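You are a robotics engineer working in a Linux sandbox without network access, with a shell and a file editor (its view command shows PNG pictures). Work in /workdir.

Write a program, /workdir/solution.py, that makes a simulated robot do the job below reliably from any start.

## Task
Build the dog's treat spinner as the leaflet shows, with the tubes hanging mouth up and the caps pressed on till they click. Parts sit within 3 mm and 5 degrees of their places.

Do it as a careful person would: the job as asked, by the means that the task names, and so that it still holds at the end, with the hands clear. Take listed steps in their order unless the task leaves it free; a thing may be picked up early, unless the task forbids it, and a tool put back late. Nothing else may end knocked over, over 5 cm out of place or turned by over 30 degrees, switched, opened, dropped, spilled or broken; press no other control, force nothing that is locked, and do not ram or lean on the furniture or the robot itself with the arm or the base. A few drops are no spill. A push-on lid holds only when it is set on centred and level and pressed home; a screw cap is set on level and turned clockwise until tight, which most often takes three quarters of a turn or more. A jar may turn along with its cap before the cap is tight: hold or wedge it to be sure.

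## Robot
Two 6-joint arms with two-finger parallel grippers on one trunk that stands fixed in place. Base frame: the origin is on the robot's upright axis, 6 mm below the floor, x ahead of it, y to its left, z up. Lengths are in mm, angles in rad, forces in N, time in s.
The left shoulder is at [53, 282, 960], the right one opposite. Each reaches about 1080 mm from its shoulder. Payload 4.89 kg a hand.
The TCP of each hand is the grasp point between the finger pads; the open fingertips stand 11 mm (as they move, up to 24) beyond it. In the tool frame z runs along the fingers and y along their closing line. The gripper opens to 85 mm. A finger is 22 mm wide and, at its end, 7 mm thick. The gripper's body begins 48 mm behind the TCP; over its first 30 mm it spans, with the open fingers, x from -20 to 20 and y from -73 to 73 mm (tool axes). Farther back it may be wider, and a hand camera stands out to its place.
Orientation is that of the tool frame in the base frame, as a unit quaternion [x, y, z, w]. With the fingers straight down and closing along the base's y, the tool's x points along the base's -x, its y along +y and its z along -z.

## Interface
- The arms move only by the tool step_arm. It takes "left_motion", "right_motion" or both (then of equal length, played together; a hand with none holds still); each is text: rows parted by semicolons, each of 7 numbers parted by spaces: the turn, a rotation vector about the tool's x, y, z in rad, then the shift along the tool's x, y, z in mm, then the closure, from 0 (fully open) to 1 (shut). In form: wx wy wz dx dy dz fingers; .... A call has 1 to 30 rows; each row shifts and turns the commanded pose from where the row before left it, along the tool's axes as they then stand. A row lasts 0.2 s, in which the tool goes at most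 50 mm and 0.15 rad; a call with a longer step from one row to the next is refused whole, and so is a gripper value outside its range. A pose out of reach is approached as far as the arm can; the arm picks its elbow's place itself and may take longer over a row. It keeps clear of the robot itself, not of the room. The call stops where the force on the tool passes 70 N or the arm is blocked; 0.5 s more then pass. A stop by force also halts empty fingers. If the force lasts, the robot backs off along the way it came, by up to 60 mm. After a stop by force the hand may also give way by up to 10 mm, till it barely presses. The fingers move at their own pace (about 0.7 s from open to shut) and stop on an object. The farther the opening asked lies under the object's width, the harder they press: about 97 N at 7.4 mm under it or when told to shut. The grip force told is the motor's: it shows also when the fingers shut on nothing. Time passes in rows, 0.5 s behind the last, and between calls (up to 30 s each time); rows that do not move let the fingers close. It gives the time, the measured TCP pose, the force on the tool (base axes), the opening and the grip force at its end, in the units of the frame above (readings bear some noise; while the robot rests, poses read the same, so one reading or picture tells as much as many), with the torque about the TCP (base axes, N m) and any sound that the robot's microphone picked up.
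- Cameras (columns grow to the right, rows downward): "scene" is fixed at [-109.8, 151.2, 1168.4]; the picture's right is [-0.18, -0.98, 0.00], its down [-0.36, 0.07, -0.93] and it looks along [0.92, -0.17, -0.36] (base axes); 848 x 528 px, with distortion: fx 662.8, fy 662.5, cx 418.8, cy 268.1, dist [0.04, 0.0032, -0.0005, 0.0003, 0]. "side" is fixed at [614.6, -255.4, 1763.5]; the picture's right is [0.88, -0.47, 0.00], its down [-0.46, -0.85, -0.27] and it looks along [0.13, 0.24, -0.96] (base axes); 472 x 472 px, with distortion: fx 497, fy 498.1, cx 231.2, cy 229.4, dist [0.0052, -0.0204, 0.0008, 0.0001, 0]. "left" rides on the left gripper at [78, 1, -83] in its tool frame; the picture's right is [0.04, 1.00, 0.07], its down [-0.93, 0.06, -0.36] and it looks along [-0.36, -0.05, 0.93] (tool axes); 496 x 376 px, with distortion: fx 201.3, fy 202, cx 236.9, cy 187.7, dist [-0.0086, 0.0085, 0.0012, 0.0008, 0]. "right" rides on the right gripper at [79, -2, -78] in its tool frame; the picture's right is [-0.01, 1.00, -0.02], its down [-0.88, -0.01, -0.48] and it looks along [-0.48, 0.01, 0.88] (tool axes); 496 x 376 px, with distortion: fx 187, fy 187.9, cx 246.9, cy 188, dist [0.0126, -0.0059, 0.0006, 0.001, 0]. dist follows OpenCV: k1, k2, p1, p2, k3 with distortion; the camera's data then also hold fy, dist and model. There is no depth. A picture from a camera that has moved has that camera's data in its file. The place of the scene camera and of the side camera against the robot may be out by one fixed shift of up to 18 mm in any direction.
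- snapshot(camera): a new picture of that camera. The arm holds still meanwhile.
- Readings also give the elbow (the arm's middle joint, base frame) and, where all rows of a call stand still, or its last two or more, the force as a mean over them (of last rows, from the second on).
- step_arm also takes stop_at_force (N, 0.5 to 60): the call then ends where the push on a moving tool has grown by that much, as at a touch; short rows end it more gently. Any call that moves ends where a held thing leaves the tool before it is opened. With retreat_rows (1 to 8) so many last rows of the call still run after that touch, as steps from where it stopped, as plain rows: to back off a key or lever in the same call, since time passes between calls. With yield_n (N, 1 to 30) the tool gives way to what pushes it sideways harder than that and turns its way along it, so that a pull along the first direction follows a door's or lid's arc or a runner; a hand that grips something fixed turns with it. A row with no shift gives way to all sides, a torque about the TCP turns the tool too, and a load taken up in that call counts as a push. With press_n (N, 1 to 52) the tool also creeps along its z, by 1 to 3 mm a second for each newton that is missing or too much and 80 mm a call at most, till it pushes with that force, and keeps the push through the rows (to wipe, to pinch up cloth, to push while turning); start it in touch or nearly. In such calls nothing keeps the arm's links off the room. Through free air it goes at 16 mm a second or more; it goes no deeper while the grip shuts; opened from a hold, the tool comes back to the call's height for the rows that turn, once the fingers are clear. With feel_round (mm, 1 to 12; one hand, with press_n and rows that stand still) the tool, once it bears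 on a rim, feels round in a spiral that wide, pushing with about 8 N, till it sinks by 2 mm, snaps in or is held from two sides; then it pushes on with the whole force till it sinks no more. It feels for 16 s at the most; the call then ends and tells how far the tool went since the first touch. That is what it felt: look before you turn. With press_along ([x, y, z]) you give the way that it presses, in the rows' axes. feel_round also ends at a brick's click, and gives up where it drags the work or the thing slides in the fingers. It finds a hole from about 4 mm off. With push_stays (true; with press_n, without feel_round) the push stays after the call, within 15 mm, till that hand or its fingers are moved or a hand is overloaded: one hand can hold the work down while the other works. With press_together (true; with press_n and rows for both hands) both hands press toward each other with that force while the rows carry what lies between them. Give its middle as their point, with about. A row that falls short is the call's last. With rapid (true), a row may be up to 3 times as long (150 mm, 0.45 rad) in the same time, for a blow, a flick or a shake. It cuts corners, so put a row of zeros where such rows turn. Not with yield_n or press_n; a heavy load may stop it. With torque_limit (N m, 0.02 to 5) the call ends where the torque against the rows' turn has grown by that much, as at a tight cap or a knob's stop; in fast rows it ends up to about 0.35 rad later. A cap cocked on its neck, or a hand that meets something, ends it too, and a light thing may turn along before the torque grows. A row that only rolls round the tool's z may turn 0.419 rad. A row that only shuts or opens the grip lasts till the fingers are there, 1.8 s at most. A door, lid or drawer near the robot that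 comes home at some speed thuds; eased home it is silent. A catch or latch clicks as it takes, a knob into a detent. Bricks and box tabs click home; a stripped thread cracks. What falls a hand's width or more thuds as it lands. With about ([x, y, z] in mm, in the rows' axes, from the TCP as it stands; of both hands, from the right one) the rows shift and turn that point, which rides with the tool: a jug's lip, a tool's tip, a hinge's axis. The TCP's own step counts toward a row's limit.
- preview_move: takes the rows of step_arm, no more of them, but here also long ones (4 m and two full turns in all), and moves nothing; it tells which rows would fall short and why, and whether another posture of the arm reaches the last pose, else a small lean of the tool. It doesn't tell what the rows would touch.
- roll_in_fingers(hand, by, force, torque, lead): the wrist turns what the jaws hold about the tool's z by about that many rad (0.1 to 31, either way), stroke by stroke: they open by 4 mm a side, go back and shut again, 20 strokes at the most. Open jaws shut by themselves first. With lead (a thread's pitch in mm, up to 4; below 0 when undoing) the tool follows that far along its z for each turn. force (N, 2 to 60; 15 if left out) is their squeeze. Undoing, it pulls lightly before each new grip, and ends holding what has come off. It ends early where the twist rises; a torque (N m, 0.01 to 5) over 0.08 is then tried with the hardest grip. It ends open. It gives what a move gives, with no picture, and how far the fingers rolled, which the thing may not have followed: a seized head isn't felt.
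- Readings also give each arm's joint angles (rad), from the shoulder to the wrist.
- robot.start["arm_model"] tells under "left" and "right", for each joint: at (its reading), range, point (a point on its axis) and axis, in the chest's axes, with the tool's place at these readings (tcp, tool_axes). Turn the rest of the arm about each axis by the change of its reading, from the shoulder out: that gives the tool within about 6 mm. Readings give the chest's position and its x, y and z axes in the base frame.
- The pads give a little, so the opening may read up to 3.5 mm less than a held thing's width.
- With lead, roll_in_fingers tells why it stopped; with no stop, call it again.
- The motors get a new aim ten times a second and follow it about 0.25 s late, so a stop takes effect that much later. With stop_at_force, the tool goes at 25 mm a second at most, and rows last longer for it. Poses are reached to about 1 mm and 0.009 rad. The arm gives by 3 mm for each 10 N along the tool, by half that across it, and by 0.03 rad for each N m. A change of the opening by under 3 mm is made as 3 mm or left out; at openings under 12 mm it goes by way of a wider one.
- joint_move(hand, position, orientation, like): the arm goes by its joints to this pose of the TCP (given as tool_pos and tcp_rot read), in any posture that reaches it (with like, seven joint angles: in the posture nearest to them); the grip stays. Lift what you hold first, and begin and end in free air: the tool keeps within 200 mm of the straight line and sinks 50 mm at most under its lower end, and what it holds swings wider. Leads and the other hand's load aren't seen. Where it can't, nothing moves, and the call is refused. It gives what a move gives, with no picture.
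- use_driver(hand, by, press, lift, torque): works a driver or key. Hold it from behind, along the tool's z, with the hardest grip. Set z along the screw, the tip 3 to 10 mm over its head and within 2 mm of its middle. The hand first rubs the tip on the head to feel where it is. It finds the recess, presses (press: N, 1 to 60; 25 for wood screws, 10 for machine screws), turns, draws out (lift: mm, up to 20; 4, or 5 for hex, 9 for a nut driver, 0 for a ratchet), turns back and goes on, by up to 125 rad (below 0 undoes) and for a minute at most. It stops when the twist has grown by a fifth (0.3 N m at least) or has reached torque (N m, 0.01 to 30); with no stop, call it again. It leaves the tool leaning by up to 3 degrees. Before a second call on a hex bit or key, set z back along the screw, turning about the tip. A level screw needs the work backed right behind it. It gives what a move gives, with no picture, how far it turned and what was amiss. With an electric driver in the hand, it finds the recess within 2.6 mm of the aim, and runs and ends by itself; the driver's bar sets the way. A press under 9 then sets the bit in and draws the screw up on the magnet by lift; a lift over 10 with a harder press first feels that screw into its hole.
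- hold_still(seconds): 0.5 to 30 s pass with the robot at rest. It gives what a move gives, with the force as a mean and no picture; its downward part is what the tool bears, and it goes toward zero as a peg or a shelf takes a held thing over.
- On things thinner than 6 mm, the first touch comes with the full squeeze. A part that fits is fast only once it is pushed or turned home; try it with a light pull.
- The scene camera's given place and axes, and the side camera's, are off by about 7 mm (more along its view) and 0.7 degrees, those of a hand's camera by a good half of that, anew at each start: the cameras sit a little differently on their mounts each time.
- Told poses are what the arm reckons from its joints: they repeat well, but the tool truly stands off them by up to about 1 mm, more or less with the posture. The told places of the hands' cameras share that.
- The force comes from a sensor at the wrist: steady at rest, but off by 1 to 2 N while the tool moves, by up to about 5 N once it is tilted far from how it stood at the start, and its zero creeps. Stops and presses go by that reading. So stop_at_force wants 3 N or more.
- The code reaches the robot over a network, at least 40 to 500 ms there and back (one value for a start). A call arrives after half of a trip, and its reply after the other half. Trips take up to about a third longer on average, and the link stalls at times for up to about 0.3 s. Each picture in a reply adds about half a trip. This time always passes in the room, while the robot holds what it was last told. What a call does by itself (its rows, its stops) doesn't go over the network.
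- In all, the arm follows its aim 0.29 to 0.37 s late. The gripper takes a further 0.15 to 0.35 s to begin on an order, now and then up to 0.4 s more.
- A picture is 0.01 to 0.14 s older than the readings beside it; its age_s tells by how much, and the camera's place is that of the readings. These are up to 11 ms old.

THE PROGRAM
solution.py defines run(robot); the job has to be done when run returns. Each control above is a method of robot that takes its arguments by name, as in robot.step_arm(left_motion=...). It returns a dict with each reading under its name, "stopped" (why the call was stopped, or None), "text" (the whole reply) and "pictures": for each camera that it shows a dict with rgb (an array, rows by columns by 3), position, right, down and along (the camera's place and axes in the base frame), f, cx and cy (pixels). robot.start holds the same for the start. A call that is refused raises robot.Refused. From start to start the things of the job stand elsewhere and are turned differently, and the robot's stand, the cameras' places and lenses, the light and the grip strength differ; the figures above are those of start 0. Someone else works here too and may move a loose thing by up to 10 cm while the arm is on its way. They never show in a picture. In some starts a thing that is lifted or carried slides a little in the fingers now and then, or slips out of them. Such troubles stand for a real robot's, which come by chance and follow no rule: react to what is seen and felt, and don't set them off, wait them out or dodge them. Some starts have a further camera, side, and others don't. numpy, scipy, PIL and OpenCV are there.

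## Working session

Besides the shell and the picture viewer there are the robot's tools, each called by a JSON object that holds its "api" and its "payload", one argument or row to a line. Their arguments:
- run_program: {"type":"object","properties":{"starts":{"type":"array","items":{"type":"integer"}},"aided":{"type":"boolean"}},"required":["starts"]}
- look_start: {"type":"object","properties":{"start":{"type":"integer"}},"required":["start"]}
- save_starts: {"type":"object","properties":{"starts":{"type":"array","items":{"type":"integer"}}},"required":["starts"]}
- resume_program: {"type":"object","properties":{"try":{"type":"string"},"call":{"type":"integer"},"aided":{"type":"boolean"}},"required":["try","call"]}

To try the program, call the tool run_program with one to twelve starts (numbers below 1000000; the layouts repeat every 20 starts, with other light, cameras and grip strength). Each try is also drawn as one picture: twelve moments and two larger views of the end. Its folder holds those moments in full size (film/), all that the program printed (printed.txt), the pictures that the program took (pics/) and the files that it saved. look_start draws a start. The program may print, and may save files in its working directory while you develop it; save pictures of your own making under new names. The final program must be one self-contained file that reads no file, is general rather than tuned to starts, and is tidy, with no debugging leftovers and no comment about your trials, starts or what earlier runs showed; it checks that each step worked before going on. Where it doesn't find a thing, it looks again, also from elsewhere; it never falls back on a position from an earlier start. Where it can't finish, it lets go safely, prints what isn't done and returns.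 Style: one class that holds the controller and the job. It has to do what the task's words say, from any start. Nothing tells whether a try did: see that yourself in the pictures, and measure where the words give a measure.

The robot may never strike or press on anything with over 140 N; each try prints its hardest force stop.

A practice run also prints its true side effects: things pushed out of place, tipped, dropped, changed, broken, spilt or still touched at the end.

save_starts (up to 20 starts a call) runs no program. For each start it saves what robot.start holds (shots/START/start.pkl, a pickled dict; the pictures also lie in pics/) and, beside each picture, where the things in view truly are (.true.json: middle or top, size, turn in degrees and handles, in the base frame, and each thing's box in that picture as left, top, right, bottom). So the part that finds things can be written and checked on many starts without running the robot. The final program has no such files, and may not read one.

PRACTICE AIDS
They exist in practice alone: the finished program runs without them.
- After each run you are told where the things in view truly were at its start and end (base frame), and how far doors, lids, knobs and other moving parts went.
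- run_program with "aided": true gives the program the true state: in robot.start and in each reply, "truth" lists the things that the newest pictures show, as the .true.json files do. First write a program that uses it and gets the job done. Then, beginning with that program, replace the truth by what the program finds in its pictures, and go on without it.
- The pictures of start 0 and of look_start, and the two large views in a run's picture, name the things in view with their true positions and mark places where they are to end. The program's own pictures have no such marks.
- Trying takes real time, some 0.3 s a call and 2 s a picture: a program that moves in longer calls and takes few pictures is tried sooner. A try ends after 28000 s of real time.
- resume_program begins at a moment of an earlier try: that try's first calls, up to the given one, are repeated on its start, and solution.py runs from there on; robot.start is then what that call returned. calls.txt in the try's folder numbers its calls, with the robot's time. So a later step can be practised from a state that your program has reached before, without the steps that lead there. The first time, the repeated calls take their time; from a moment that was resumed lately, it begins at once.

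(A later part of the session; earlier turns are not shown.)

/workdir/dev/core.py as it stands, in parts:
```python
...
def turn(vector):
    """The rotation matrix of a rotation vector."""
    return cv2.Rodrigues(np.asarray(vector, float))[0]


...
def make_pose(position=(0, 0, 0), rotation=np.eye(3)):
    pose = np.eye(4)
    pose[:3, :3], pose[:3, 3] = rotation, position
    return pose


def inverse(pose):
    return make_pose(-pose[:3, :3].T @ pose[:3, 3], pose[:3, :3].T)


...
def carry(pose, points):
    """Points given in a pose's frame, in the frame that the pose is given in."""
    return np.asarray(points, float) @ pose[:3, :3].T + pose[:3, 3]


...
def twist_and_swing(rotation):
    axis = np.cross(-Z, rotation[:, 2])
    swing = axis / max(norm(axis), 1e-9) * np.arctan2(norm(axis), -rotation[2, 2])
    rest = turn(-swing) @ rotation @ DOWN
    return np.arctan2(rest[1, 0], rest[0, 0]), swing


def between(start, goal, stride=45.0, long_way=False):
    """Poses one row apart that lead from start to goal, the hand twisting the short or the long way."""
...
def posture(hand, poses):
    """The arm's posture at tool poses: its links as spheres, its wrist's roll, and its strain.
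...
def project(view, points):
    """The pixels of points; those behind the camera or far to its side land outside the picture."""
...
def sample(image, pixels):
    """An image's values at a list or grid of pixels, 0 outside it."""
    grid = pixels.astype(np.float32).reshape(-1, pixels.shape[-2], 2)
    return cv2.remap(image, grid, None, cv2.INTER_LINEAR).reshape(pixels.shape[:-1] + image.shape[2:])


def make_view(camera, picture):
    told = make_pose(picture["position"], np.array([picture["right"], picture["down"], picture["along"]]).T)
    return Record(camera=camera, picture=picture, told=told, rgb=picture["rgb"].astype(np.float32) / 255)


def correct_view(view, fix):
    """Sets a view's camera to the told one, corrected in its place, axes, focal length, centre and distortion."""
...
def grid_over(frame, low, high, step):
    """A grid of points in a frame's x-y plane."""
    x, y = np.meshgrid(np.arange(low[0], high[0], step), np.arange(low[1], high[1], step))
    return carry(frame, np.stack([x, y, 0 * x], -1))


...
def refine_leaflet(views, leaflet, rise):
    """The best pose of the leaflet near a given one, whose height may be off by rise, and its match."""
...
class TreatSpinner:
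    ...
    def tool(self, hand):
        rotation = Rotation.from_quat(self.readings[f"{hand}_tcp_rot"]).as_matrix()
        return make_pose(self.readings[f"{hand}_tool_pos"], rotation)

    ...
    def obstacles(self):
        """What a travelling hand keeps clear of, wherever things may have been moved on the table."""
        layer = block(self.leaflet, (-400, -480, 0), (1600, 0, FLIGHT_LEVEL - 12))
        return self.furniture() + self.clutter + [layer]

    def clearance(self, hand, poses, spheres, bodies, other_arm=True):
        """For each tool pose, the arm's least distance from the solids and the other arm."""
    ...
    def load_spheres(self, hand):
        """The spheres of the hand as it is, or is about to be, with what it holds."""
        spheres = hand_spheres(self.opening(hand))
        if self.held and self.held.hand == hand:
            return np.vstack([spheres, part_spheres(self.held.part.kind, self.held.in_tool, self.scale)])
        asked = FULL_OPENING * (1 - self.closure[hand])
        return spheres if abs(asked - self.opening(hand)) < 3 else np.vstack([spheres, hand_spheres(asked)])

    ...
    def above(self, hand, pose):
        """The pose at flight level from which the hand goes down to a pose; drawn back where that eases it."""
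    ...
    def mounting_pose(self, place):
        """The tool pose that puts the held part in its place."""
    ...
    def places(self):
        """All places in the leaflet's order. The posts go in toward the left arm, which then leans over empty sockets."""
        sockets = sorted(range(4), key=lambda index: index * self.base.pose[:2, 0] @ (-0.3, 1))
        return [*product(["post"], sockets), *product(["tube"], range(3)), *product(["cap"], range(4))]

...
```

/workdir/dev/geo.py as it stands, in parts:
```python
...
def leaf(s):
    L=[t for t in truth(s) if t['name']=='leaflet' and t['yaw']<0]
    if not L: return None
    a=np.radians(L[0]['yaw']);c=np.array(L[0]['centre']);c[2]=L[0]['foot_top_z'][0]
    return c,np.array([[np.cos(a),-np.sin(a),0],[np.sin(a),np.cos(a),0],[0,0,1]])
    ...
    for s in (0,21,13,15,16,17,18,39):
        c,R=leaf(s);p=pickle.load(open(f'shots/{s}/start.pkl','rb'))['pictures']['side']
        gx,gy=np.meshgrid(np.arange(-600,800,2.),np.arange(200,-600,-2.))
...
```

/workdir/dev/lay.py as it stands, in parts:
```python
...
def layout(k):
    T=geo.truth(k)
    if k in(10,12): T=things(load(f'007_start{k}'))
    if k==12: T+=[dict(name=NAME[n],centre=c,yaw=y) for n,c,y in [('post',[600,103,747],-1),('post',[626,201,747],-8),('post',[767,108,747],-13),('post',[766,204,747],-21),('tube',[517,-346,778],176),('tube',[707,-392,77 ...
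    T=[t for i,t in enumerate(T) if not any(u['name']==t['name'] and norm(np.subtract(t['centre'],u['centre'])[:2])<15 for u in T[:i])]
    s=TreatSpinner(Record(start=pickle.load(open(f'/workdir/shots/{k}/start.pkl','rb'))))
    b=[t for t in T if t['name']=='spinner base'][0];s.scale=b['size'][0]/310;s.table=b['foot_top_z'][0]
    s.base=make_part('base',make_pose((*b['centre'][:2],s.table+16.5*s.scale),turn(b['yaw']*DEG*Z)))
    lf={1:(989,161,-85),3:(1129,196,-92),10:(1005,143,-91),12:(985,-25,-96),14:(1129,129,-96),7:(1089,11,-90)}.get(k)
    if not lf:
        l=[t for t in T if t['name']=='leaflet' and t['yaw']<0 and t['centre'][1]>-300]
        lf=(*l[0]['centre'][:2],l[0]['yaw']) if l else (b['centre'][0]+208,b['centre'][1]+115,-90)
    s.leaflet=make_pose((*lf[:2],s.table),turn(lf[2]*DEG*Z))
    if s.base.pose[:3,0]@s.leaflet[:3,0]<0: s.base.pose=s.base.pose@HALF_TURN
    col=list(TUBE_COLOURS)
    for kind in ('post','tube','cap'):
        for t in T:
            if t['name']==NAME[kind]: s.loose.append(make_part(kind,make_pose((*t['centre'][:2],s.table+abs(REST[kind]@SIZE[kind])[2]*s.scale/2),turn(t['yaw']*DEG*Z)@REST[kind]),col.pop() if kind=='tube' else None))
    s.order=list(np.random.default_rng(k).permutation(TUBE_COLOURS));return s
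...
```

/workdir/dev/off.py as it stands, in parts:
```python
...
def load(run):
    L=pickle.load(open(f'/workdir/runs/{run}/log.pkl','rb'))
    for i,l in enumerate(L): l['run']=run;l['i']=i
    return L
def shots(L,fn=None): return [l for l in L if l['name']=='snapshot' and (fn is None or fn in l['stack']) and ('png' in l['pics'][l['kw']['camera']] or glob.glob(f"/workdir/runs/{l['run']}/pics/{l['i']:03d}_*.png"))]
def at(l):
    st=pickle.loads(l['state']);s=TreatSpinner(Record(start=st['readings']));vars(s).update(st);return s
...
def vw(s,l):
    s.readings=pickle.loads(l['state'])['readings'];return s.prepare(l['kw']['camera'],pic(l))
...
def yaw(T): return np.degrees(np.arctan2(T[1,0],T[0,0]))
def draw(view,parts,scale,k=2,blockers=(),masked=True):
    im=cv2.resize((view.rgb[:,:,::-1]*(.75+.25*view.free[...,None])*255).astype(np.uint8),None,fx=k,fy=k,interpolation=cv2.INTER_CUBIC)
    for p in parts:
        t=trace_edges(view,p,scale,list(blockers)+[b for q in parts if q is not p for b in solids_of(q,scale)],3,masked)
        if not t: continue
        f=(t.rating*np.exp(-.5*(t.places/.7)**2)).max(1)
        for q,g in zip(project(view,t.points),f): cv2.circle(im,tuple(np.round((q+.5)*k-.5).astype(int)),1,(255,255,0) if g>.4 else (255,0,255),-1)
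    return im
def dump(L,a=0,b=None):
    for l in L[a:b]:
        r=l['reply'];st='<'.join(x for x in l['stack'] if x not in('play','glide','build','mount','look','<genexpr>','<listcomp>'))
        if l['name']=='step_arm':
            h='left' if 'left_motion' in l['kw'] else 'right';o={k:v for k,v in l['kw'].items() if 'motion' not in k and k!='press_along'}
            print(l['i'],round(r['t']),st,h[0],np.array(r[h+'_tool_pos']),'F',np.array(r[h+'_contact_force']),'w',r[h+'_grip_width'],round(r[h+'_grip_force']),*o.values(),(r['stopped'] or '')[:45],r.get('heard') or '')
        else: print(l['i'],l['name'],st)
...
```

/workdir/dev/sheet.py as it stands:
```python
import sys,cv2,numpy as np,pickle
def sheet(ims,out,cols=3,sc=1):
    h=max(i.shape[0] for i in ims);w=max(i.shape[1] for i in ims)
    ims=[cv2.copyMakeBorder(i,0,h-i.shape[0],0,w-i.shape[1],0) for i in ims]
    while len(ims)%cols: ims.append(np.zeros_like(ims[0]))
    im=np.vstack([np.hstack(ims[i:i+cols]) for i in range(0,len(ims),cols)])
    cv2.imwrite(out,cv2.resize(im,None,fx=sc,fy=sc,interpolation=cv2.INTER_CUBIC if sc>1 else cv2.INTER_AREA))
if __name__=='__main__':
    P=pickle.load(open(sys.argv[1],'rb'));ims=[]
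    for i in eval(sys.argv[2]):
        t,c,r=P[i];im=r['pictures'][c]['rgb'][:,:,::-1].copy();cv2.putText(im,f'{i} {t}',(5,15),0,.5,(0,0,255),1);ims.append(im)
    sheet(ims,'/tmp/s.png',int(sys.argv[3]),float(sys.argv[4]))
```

View /tmp/s.png

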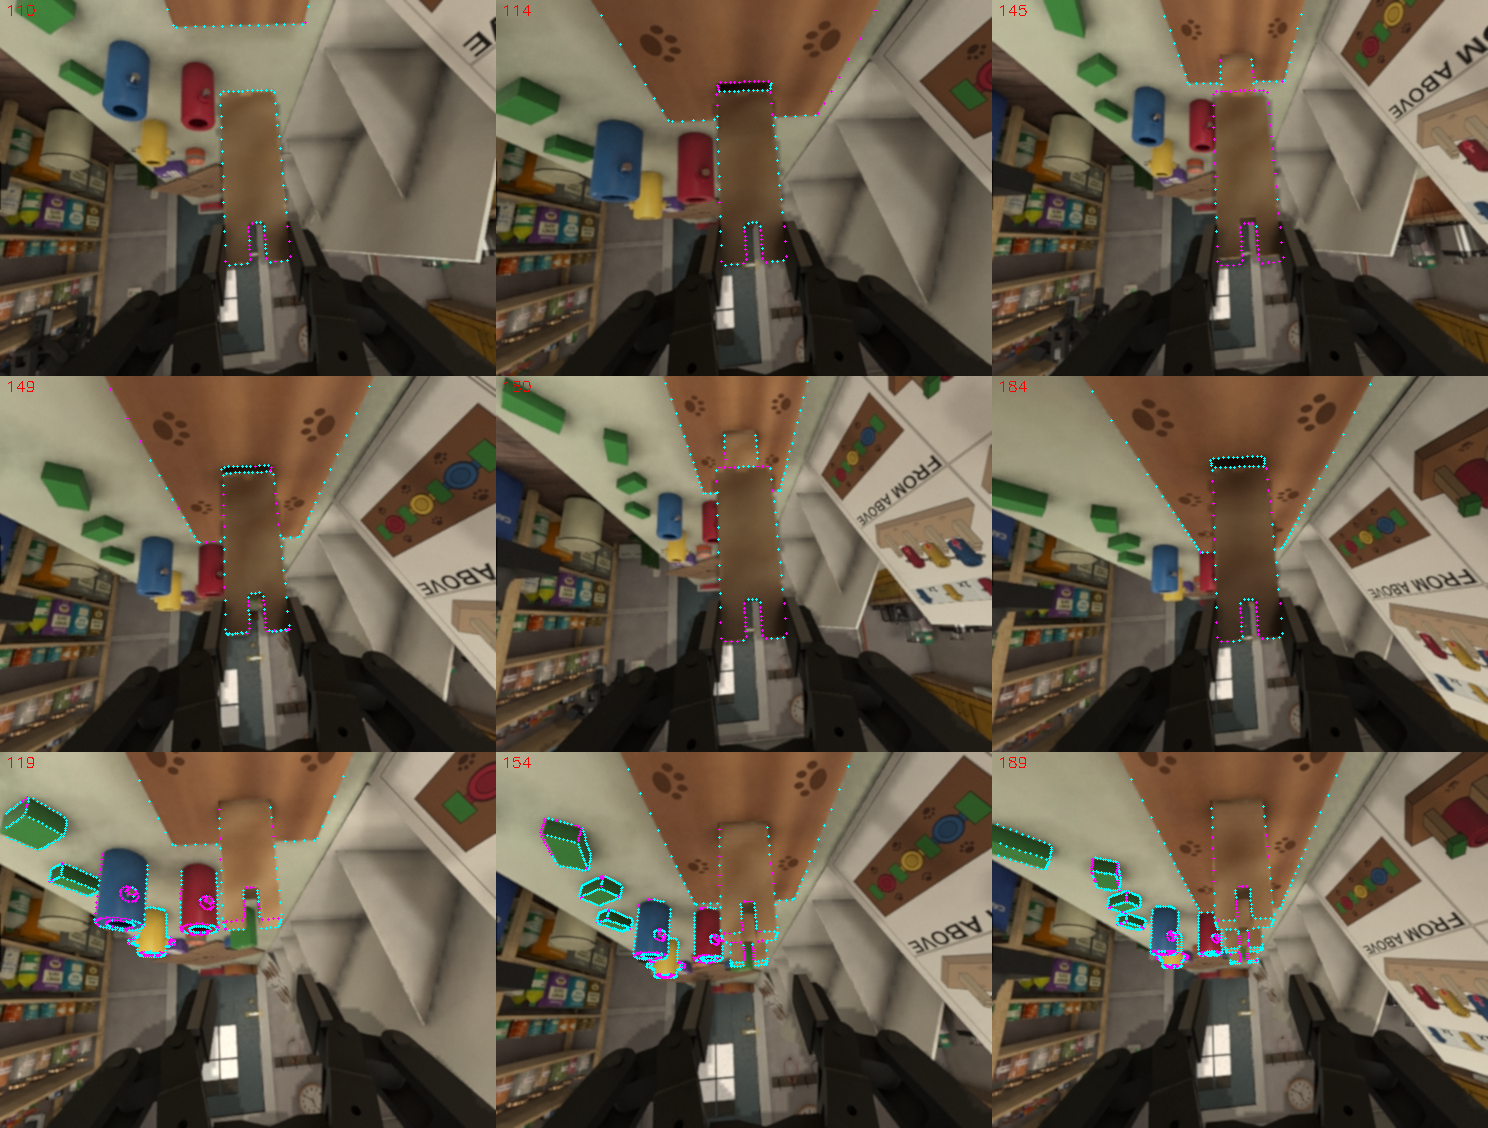

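```bash
cd /workdir/dev && python3 -c "
from off import *
L=load('011_start18')
for i in (49,116,141,317):
    l=L[i];dump(L,i-2,i+1);s=at(l);T=s.aim['left']
    for r in l['kw']['left_motion'].split(';'):
        r=np.array(r.split(),float);T=T@make_pose(r[3:6],turn(r[:3]))
    print('goal',T[:3,3],twist_and_swing(T[:3,:3]),l['reply']['left_joint angles'],posture('left',T[None]).strain,[x for x in l['reply']['text'].split('\n') if not x.startswith(('left_','right_','chest'))])
for r,i in (('011_start18',320),('011_start3',52),('011_start3',104)):
    L=load(r);s=at(L[i+1]);place=next(p for p in s.places() if p not in s.fitted);g=s.above('left',s.mounting_pose(place));a=s.aim['left']
    print(a[:3,3],twist_and_swing(a[:3,:3]),g[:3,3],twist_and_swing(g[:3,:3]))
    w=np.array([a]+between(a,g,20));p=posture('left',w);print(p.strain,p.roll,s.clearance('left',w,s.load_spheres('left'),s.obstacles()).round(),sep='\n')
"
```

```text
47 109 lower<pick l [814.2 345.7 821.5] F [ 0.9 -1.5  0.4] w 49.2 0 5.0  
48 snapshot pick
49 114 lower<pick l [814.1 341.8 779.4] F [ 0.5 -0.9  0.3] w 49.2 0 5.0  
goal [814.27 344.8  729.33] (np.float64(0.07512776105899105), array([-0.04,  0.52,  0.  ])) [-0.073, 1.201, 0.0, 0.562, 1.239, 1.574, 0.0] [0.52] ['t: 113.5', "left joints allow a turn about the tool's z of: [2.967, -2.967]", 'the left forearm leant on something, up to 46 N', 'hardest press of base, trunk or arm so far: 39 N']
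114 279 lower<pick l [816.5 343.9 821.4] F [ 0.2 -1.3  0.2] w 49.2 0 5.0  
115 snapshot pick
116 284 lower<pick l [813.7 341.1 777.7] F [ 0.  -1.3  1.5] w 49.2 0 5.0  
goal [811.79 345.72 728.7 ] (np.float64(0.08415478517443181), array([-0.05,  0.52,  0.  ])) [-0.073, 1.197, 0.0, 0.576, 1.251, 1.573, 0.002] [0.46] ['t: 283.6', "left joints allow a turn about the tool's z of: [2.967, -2.967]", 'the left forearm leant on something, up to 35 N', 'hardest press of base, trunk or arm so far: 39 N']
139 338 lower<pick l [814.6 344.8 820.6] F [ 0.7 -0.8  0.9] w 50.0 0 5.0  
140 snapshot pick
141 343 lower<pick l [814.2 341.  777.5] F [ 0.6 -0.9  0.7] w 50.0 0 5.0  
goal [814.14 344.88 729.78] (np.float64(0.07460699054136628), array([-0.04,  0.52,  0.  ])) [-0.073, 1.201, 0.0, 0.569, 1.248, 1.573, 0.002] [0.5] ['t: 342.6', "left joints allow a turn about the tool's z of: [2.967, -2.967]", 'the left forearm leant on something, up to 40 N', 'hardest press of base, trunk or arm so far: 41 N']
315 734 lower<pick l [813.3 344.9 821.2] F [ 0.8 -0.4  0. ] w 50.0 0 5.0  
316 snapshot pick
317 739 lower<pick l [813.1 341.5 776.9] F [ 1.  -0.8  0.2] w 50.0 0 5.0  
goal [813.89 345.1  729.48] (np.float64(0.08193934333322482), array([-0.04,  0.52,  0.  ])) [-0.073, 1.199, 0.0, 0.571, 1.244, 1.574, -0.003] [0.51] ['t: 739.1', "left joints allow a turn about the tool's z of: [2.967, -2.967]", 'the left forearm leant on something, up to 38 N', 'hardest press of base, trunk or arm so far: 52 N', 'stops so far: 3']
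[803.5 344.7 964.3] (np.float64(0.0766463930812787), array([-0.04,  0.53,  0.  ])) [798.4   65.48 985.17] (np.float64(-1.440844166776253), array([-1.04, -0.13,  0.  ]))
[1.06 0.93 0.79 0.65 0.5  0.34 0.18 0.02 0.   0.   0.   0.   0.   0.   0.   0.   0.   0.   0.08 0.24]
[0.   0.09 0.18 0.27 0.36 0.44 0.53 0.61 0.69 0.77 0.84 0.91 0.98 1.05 1.11 1.16 1.21 1.24 1.27 1.29]
[55. 52. 49. 46. 42. 38. 33. 29. 25. 21. 17. 14. 11.  9.  7.  7.  7.  7.  9. 12.]
[822.12 344.76 953.77] (np.float64(-0.5065605360435944), array([ 0.25,  0.46, -0.  ])) [909.99 -18.08 971.42] (np.float64(-1.6876431990319827), array([-1.04,  0.12,  0.  ]))
[1.12 1.15 1.18 1.2  1.21 1.22 1.21 1.21 1.19 1.17 1.15 1.12 1.09 1.05 1.02 0.99 0.96 0.93 0.91 0.91]
[0.45 0.52 0.6  0.67 0.75 0.82 0.89 0.96 1.02 1.09 1.15 1.22 1.28 1.33 1.39 1.44 1.49 1.53 1.56 1.59]
[57. 53. 49. 44. 40. 36. 31. 27. 23. 19. 16. 13. 10.  8.  7.  7.  7.  8. 10. 12.]
[796.79 263.9  952.63] (np.float64(-0.11885043714996514), array([ 0.07,  0.52, -0.  ])) [919.32  58.54 971.59] (np.float64(-1.6901807145941123), array([-1.04,  0.13,  0.  ]))
[1.09 1.11 1.12 1.13 1.13 1.13 1.12 1.11 1.1  1.08 1.06 1.04 1.02 0.99 0.97 0.95 0.93 0.91 0.89 0.88]
[0.06 0.16 0.26 0.36 0.46 0.55 0.65 0.74 0.84 0.93 1.02 1.11 1.2  1.29 1.37 1.46 1.54 1.62 1.7  1.77]
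[57. 55. 52. 48. 44. 40. 36. 32. 28. 23. 20. 16. 13. 11.  9.  8.  7.  8. 10. 12.]
```

```bash
cd /workdir/dev && cat >> off.py <<'EOF'
def remarks(r):
    L=load(r);out=[]
    for l in L[1:]:
        x=[x for x in l['reply'].get('text','').split('\n') if x and not x.startswith(('left_','right_','chest','t: ','hardest','stops so far','heard')) and 'joints allow' not in x and 'as was asked' not in x and 'mean' not in x and 'first touch' not in x]
        if x and l['name']!='snapshot': out.append((l['i'],l['stack'][1:4],x))
    return out
EOF
python3 -c "
from off import *
import collections,re
C=collections.defaultdict(list)
for r in sorted(glob.glob('/workdir/runs/0*/log.pkl')):
    r=r.split('/')[-2]
    for i,st,x in remarks(r):
        for y in x: C[re.sub(r'[-\d.]+','#',y)[:150]].append((r,i))
for k,v in C.items(): print(len(v),k,v[:3])
L=load('011_start18');print(list(L[49]['reply'].keys()));s=at(L[50]);T=s.tool('left');p=posture('left',T[None]);print(p.centres[0],L[49]['reply']['left_elbow'],carry(inverse(s.leaflet),p.centres[0]))
"; ls ../runs/011_start18/film
```

```text
00_0s.png
01_26s.png
02_57s.png
03_109s.png
04_138s.png
05_185s.png
06_229s.png
07_307s.png
08_384s.png
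09_532s.png
10_657s.png
11_809s.pngTraceback (most recent call last):
  File "<string>", line 7, in <module>
    for i,st,x in remarks(r):
                  ~~~~~~~^^^
  File "/workdir/dev/off.py", line 59, in remarks
    x=[x for x in l['reply'].get('text','').split('\n') if x and not x.startswith(('left_','right_','chest','t: ','hardest','stops so far','heard')) and 'joints allow' not in x and 'as was asked' not in x and 'mean' not in x and 'first touch' not in x]
                  ~^^^^^^^^^
KeyError: 'reply'
```

View /workdir/runs/011_start18/film.png

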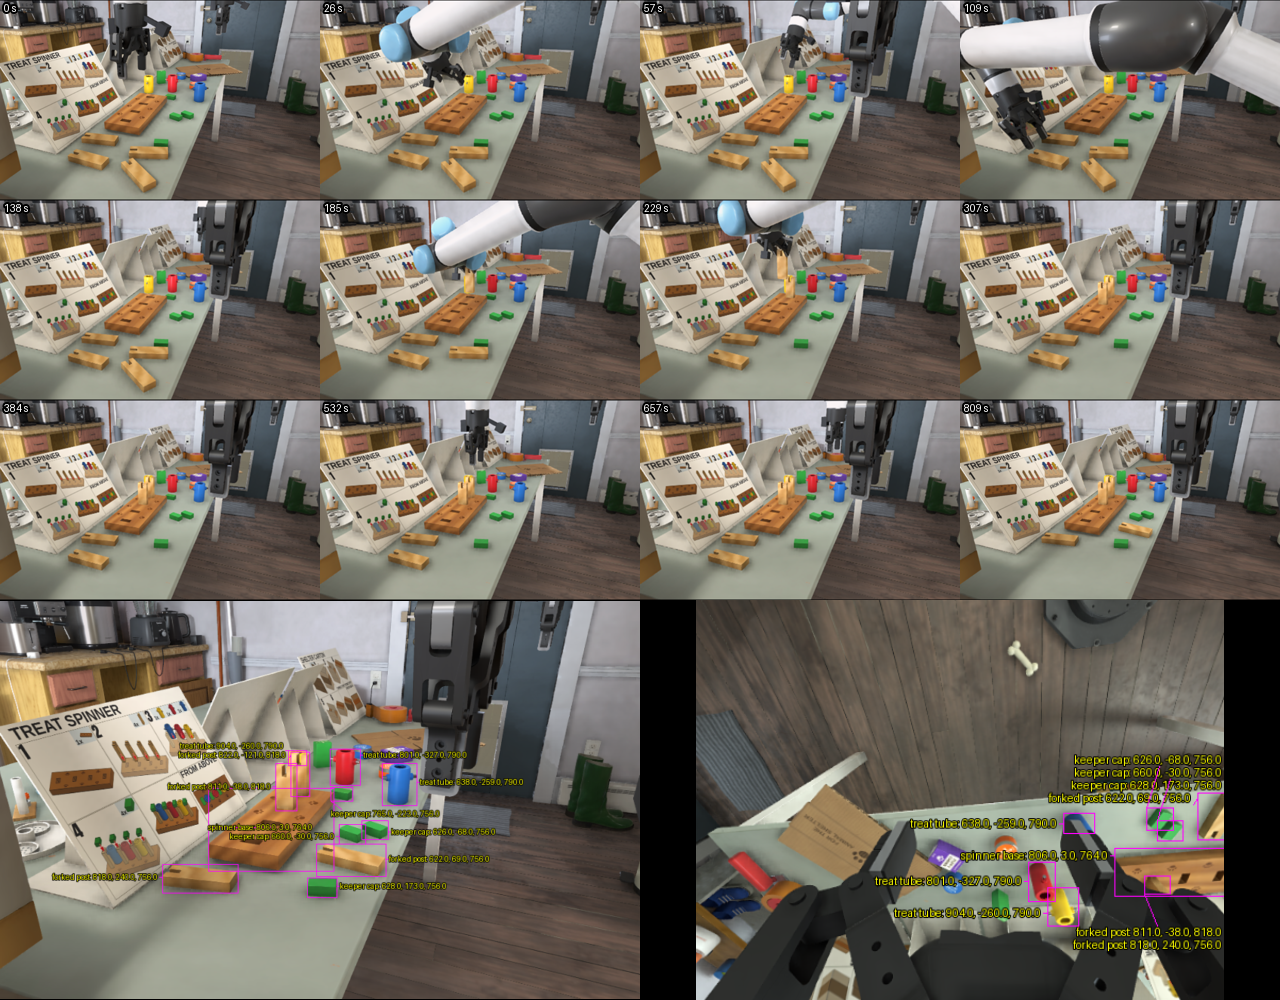

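```bash
cd /workdir/dev && python3 -c "
from off import *
import collections,re
C=collections.defaultdict(list)
for r in sorted(glob.glob('/workdir/runs/0*/log.pkl')):
    r=r.split('/')[-2]
    if r<'007': continue
    for i,st,x in remarks(r):
        for y in x: C[re.sub(r'[-\d.]+','#',y)[:150]].append((r,i))
for k,v in C.items(): print(len(v),k,v[:3])
L=load('011_start18');print(list(L[49]['reply'].keys()));s=at(L[50]);T=s.tool('left');p=posture('left',T[None]);print(p.centres[0][[0,1,2,3,-1]],L[49]['reply']['left_elbow'],carry(inverse(s.leaflet),p.centres[0][[0,1,2,3,-1]]))
ims=[]
for r in ('011_start18','011_start3','011_start0'):
  L=load(r);s=at(L[50])
  for l in [shots(L,'survey')[0],shots(L,'look_over_table')[0],shots(L,'circle_base')[5]]:
    v=vw(s,l);im=draw(v,[],1,1)
    for z in (0,150,345):
        q=project(v,carry(s.leaflet,[(-400,y,z) for y in range(100,-196,-5)]+[(x,-195,z) for x in range(-400,-700,-5)]))
        for a in q: cv2.circle(im,tuple(a.round().astype(int)),1,(0,255*(z==150),255),-1)
    ims.append(im)
sheet(ims,'/tmp/s.png',3,1)
"
```

```text
4 stopped in row # (left hand): the held thing left the tool; the commanded pose is now the measured one [('010_start6', 52), ('010_start6', 80), ('010_start6', 222)]
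3 stopped in row # (left hand): it sank and bears again, or is held from two sides; the commanded pose is now the measured one [('011_start0', 285), ('011_start1', 101), ('011_start1', 123)]
1 stopped in row # (right hand): it sank and bears again, or is held from two sides; the commanded pose is now the measured one [('011_start1', 260)]
37 the left forearm leant on something, up to # N [('011_start18', 47), ('011_start18', 49), ('011_start18', 50)]
2 stopped in row # (left hand): the arm was blocked (forearm on something outside); the commanded pose is now the measured one [('011_start18', 193), ('011_start18', 197)]
1 stopped in row # (left hand): the arm was blocked; the commanded pose is now the measured one [('011_start18', 269)]
['stopped', 'text', 't', 'left_tool_pos', 'left_tcp_rot', 'left_contact_force', 'left_ft_torque', 'left_grip_width', 'left_grip_force', 'left_joint angles', 'left_elbow', 'right_tool_pos', 'right_tcp_rot', 'right_contact_force', 'right_ft_torque', 'right_grip_width', 'right_grip_force', 'right_joint angles', 'right_elbow', "left joints allow a turn about the tool's z of", 'the left forearm leant on something, up to 46 N', 'chest position', 'chest axes', 'hardest press of base, trunk or arm so far']
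[[ 891.82  346.43 1013.93]
 [ 848.65  343.28 1038.95]
 [ 843.77  410.1  1038.95]
 [ 838.88  476.92 1038.95]
 [ 454.99  448.87 1114.19]] [456.0, 441.9, 1112.9] [[-196.89  -92.65  267.21]
 [-198.42 -135.9   292.24]
 [-265.38 -133.54  292.24]
 [-332.34 -131.18  292.24]
 [-345.92 -515.85  367.47]]
```

View /tmp/s.png

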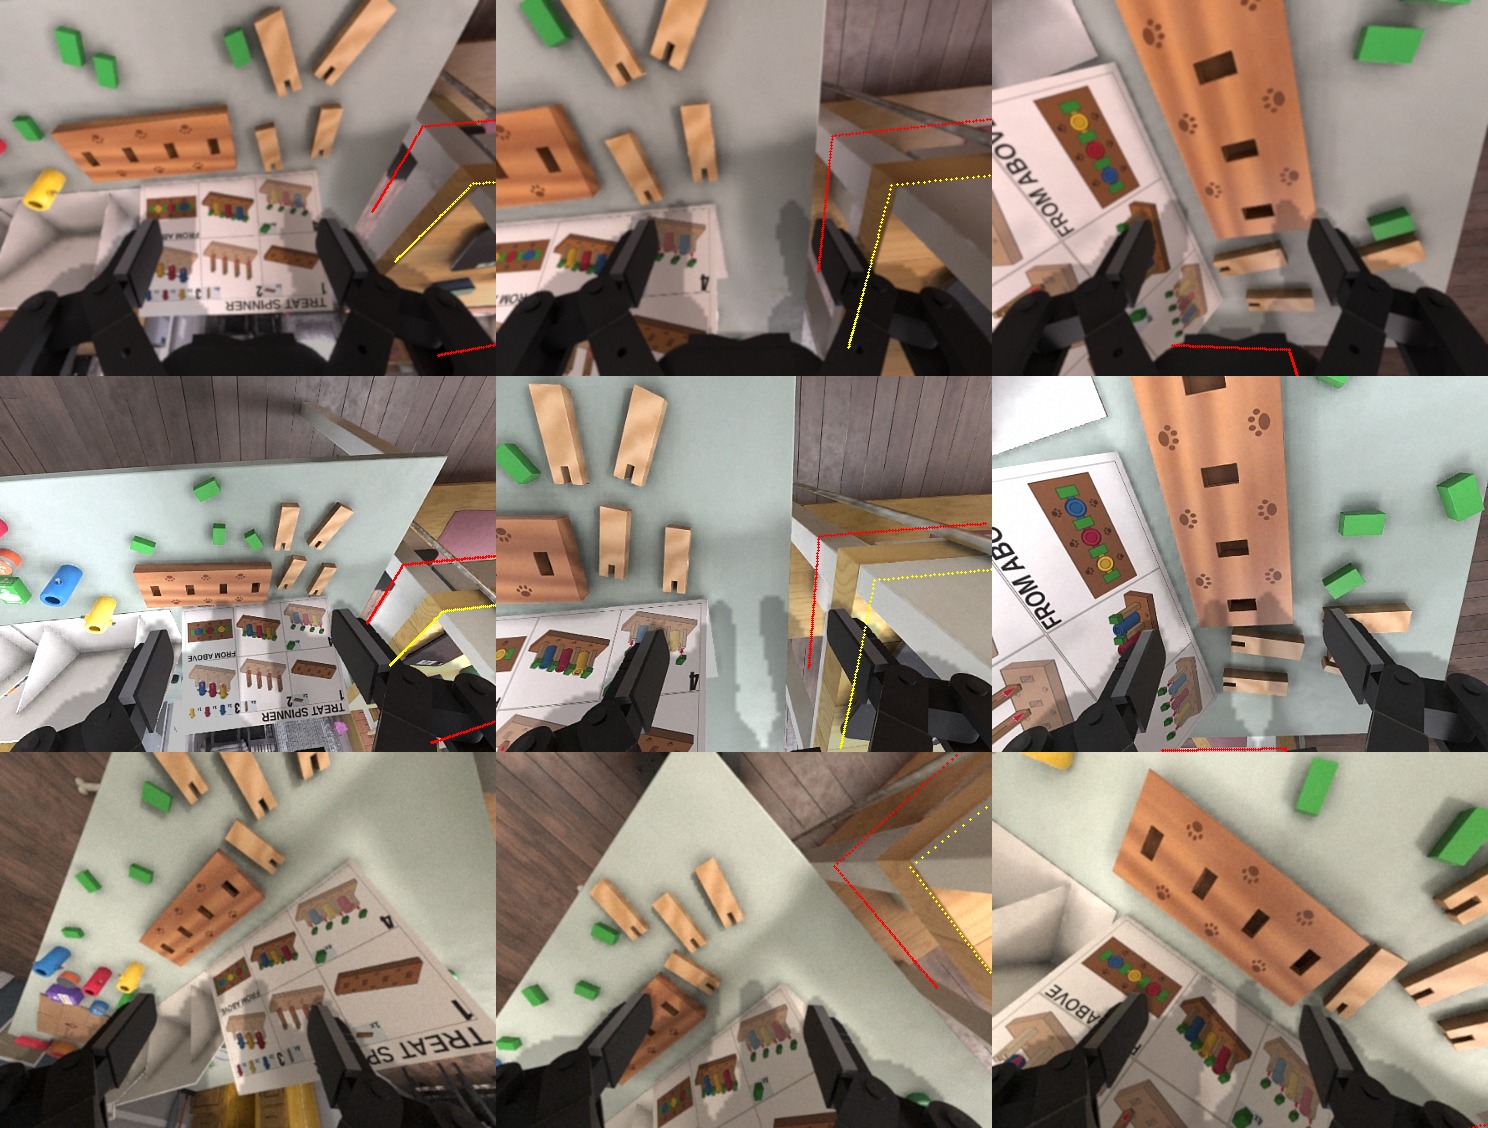

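```bash
cd /workdir/dev && cat > t10.py <<'EOF'
from off import *
import geo
ims=[]
for k in range(40):
    lf=geo.leaf(k)
    if lf is None: continue
    F=make_pose(lf[0],lf[1]);st=pickle.load(open(f'/workdir/shots/{k}/start.pkl','rb'))
    for c,p in st['pictures'].items():
        v=make_view(c,p);correct_view(v,np.zeros(10));q=project(v,carry(F,[(-400,-195,345)]))[0];h,w=p['rgb'].shape[:2]
        if 20<q[0]<w-20 and 20<q[1]<h-20 and len(ims)<15 and (c in('scene','side') or q[1]<230):
            im=p['rgb'][:,:,::-1].copy()
            for a in project(v,carry(F,[(-400,-195,z) for z in range(150,346,15)]+[(x,-195,345) for x in range(-400,-700,-20)]+[(-400,y,150) for y in range(-195,100,20)])): cv2.circle(im,tuple(a.round().astype(int)),1,(0,0,255),-1)
            im=cv2.getRectSubPix(im,(300,300),(float(np.clip(q[0],150,w-150)),float(np.clip(q[1],150,h-150))));cv2.putText(im,f'{k} {c}',(5,15),0,.5,(0,0,255),1);ims.append(im)
sheet(ims,'/tmp/s.png',5,1)
EOF
python3 t10.py
```

```text
(no output)
```

View /tmp/s.png

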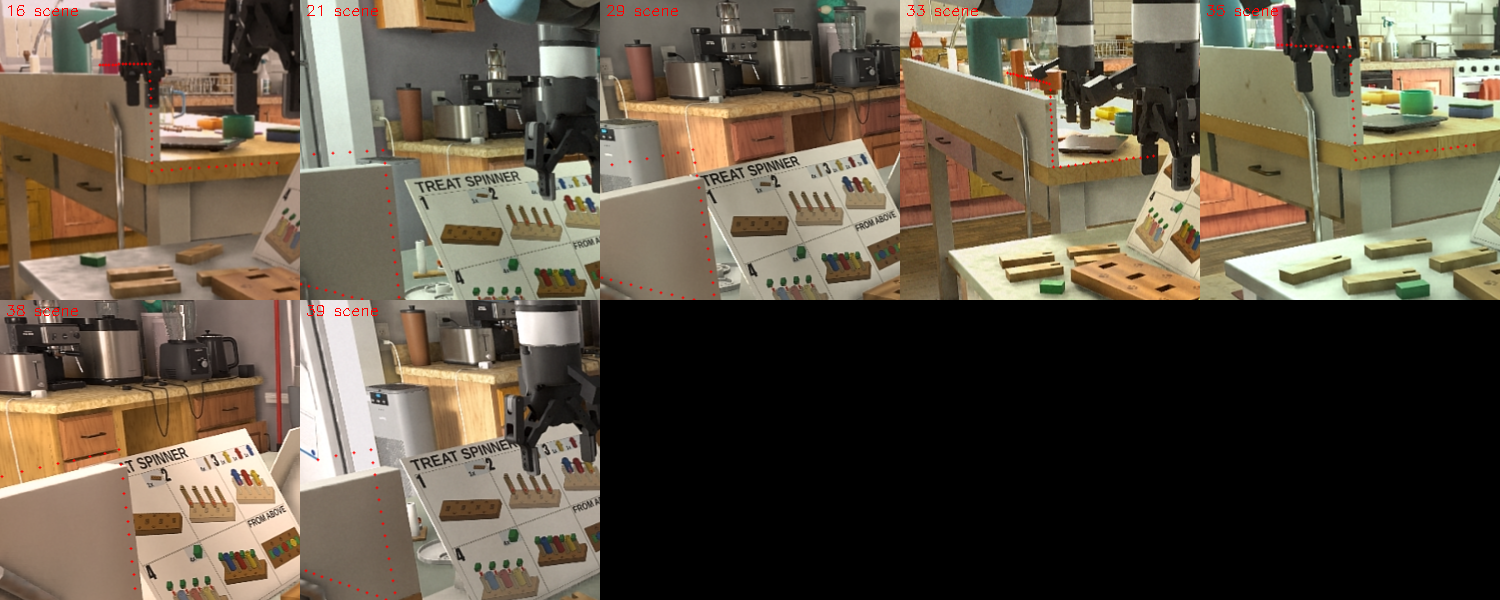

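```bash
cd /workdir/dev && python3 -c "
from off import *
L=load('011_start18')
for i,st,x in remarks('011_start18'):
    s=at(L[i+1]);T=s.tool('left');p=posture('left',T[None]);c=carry(inverse(s.leaflet),p.centres[0][3:]);print(i,st[:2],x[-1][-6:],c[0].round(),c[1].round())
    if i>200: break
dump(L,191,199)
"
```

```text
47 ['glide', 'lower'] to 5 N [-337. -133.  334.] [-339. -188.  341.]
49 ['glide', 'lower'] o 46 N [-332. -131.  292.] [-334. -186.  303.]
50 ['move_fingers', 'recover'] o 29 N [-333. -132.  291.] [-334. -187.  302.]
51 ['rise', 'recover'] o 38 N [-337. -140.  424.] [-339. -196.  421.]
116 ['glide', 'lower'] o 35 N [-332. -133.  291.] [-334. -188.  302.]
117 ['move_fingers', 'recover'] o 32 N [-332. -133.  289.] [-334. -188.  301.]
118 ['rise', 'recover'] o 56 N [-337. -133.  424.] [-339. -189.  419.]
141 ['glide', 'lower'] o 40 N [-332. -132.  290.] [-334. -187.  302.]
142 ['move_fingers', 'recover'] o 27 N [-333. -132.  290.] [-335. -187.  301.]
143 ['rise', 'recover'] o 49 N [-337. -142.  424.] [-339. -198.  421.]
166 ['glide', 'lower'] o 35 N [-332. -132.  291.] [-334. -187.  302.]
167 ['move_fingers', 'recover'] o 29 N [-332. -132.  291.] [-334. -187.  302.]
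168 ['rise', 'recover'] o 38 N [-337. -141.  424.] [-339. -197.  422.]
191 ['glide', 'lower'] o 37 N [-333. -132.  291.] [-334. -187.  302.]
192 ['move_fingers', 'recover'] o 27 N [-332. -133.  289.] [-334. -188.  301.]
193 ['rise', 'recover'] ed one [-332. -133.  305.] [-334. -188.  315.]
194 ['move_fingers', 'recover'] o 15 N [-332. -133.  305.] [-334. -188.  315.]
195 ['rise', 'recover'] o 12 N [-332. -133.  305.] [-334. -188.  315.]
196 ['travel', 'travel_to_best'] o 13 N [-332. -133.  304.] [-334. -188.  314.]
197 ['travel', 'travel_to_best'] ed one [-332. -137.  308.] [-334. -192.  318.]
198 ['travel', 'travel_to_best'] o 22 N [-389. -350.  526.] [-386. -405.  537.]
217 ['glide', 'lower'] o 37 N [-332. -131.  290.] [-334. -186.  301.]
191 457 lower<pick l [814.4 341.2 777.6] F [ 0.5 -0.9  0.6] w 50.0 0 5.0  
192 459 move_fingers<recover l [813.6 340.6 776.5] F [ 0.3 -0.6  0.4] w 56.0 0  
193 460 rise<recover l [812.7 340.3 791.9] F [ 0.8 -0.2  0.4] w 56.0 0 stopped in row 4 (left hand): the arm was blo 
194 462 move_fingers<recover r [ 399.5 -468.5 1087.1] F [-0.7  0.4 -0.1] w 85.2 0  
195 464 rise<recover r [ 400.4 -468.2 1132. ] F [-0.1 -0.3 -0.8] w 85.2 0  
196 465 travel<travel_to_best<park<look_over_table<scan<recover r [ 399.6 -470.1 1087. ] F [-0.3 -0.2 -0.1] w 85.2 0  
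197 466 travel<travel_to_best<face<look_over_table<scan<recover l [810.6 340.  794.4] F [ 1.2 -1.   0.3] w 56.0 0 stopped in row 2 (left hand): the arm was blo 
198 468 travel<travel_to_best<face<look_over_table<scan<recover l [ 736.5  392.6 1031.5] F [ 0.1  0.7 -0.4] w 56.0 0  
```

```bash
cd /workdir/dev && cat > t10.py <<'EOF'
from off import *
ims=[]
for r in ['007_start1','007_start10','007_start12','007_start14','007_start3','007_start7','008_start6','011_start18','011_start0']:
    L=load(r);s=pickle.load(open(f'/tmp/{r}.pkl','rb')) if r<'01' else at(L[45]);S=shots(L,'look_over_table')[:6]
    V=[vw(s,l) for l in S]
    if r<'01':
        C=[vw(s,l) for l in shots(L,'circle_base')[:12]]
        for _ in range(2): s.leaflet,_=refine_leaflet(C,s.leaflet,0)
    g=grid_over(s.leaflet,(-460,-540),(700,-110),2)
    b=np.max([sample(v.maps['pale'],project(v,g))*sample(v.free,project(v,g)) for v in V],0)>.5
    e=[-460+2*np.argmax(ndimage.minimum_filter1d(b[(y+540)//2],9))-8 for y in (-400,-300,-220)]
    f=[-540+2*np.argmax(ndimage.minimum_filter1d(b[:,(x+460)//2],9))-8 for x in (-300,0,300)]
    print(r,e,f,s.leaflet[:3,3],yaw(s.leaflet))
EOF
python3 t10.py
```

```text
007_start1 [np.int64(-390), np.int64(-394), np.int64(-388)] [np.int64(-446), np.int64(-474), np.int64(-482)] [992.63 163.36 739.83] -83.96304692320517
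007_start10 [np.int64(-352), np.int64(-468), np.int64(-400)] [np.int64(-438), np.int64(-446), np.int64(-466)] [1007.03  144.75  747.63] -90.36946189793436
007_start12 [np.int64(-396), np.int64(-392), np.int64(-384)] [np.int64(-474), np.int64(-548), np.int64(-478)] [988.23 -22.94 737.18] -95.26272863060773
007_start14 [np.int64(-468), np.int64(-468), np.int64(-402)] [np.int64(-522), np.int64(-508), np.int64(-506)] [1133.29  132.96  736.61] -95.08603382496929
007_start3 [np.int64(-468), np.int64(-468), np.int64(-370)] [np.int64(-482), np.int64(-484), np.int64(-456)] [1134.26  200.54  735.67] -91.08266727353868
007_start7 [np.int64(-408), np.int64(-392), np.int64(-390)] [np.int64(-474), np.int64(-478), np.int64(-482)] [1091.63   15.9   742.67] -89.39913774068842
008_start6 [np.int64(-468), np.int64(-468), np.int64(-432)] [np.int64(-548), np.int64(-548), np.int64(-548)] [962.26  88.2  730.83] -90.54564399384293
011_start18 [np.int64(-468), np.int64(-468), np.int64(-430)] [np.int64(-506), np.int64(-520), np.int64(-484)] [1005.19  160.7   746.72] -83.79880429306908
011_start0 [np.int64(-402), np.int64(-468), np.int64(-432)] [np.int64(-514), np.int64(-472), np.int64(-476)] [848.95 283.28 745.82] -42.07490817593329
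```

```bash
cd /workdir/dev && python3 - <<'EOF'
s=open('t10.py').read()
s=s[:s.index("    g=grid_over")]+'''    g=grid_over(s.leaflet,(-460,-540),(-200,-110),1.5)[::-1]
    im=(sample(V[0].rgb,project(V[0],g))[:,:,::-1]*255).astype(np.uint8);i2=(sample(V[1].rgb,project(V[1],g))[:,:,::-1]*255).astype(np.uint8);m=im.max(2)==0;im[m]=i2[m]
    im[::4,int(70/1.5)]=(0,0,255);im[-int(70/1.5),::4]=(0,0,255);im=im.copy();cv2.putText(im,r[9:],(5,15),0,.5,(0,0,255),1);ims.append(im)
sheet(ims,'/tmp/s.png',9,1)
'''
open('t10.py','w').write(s)
EOF
python3 t10.py
```

```text
(no output)
```

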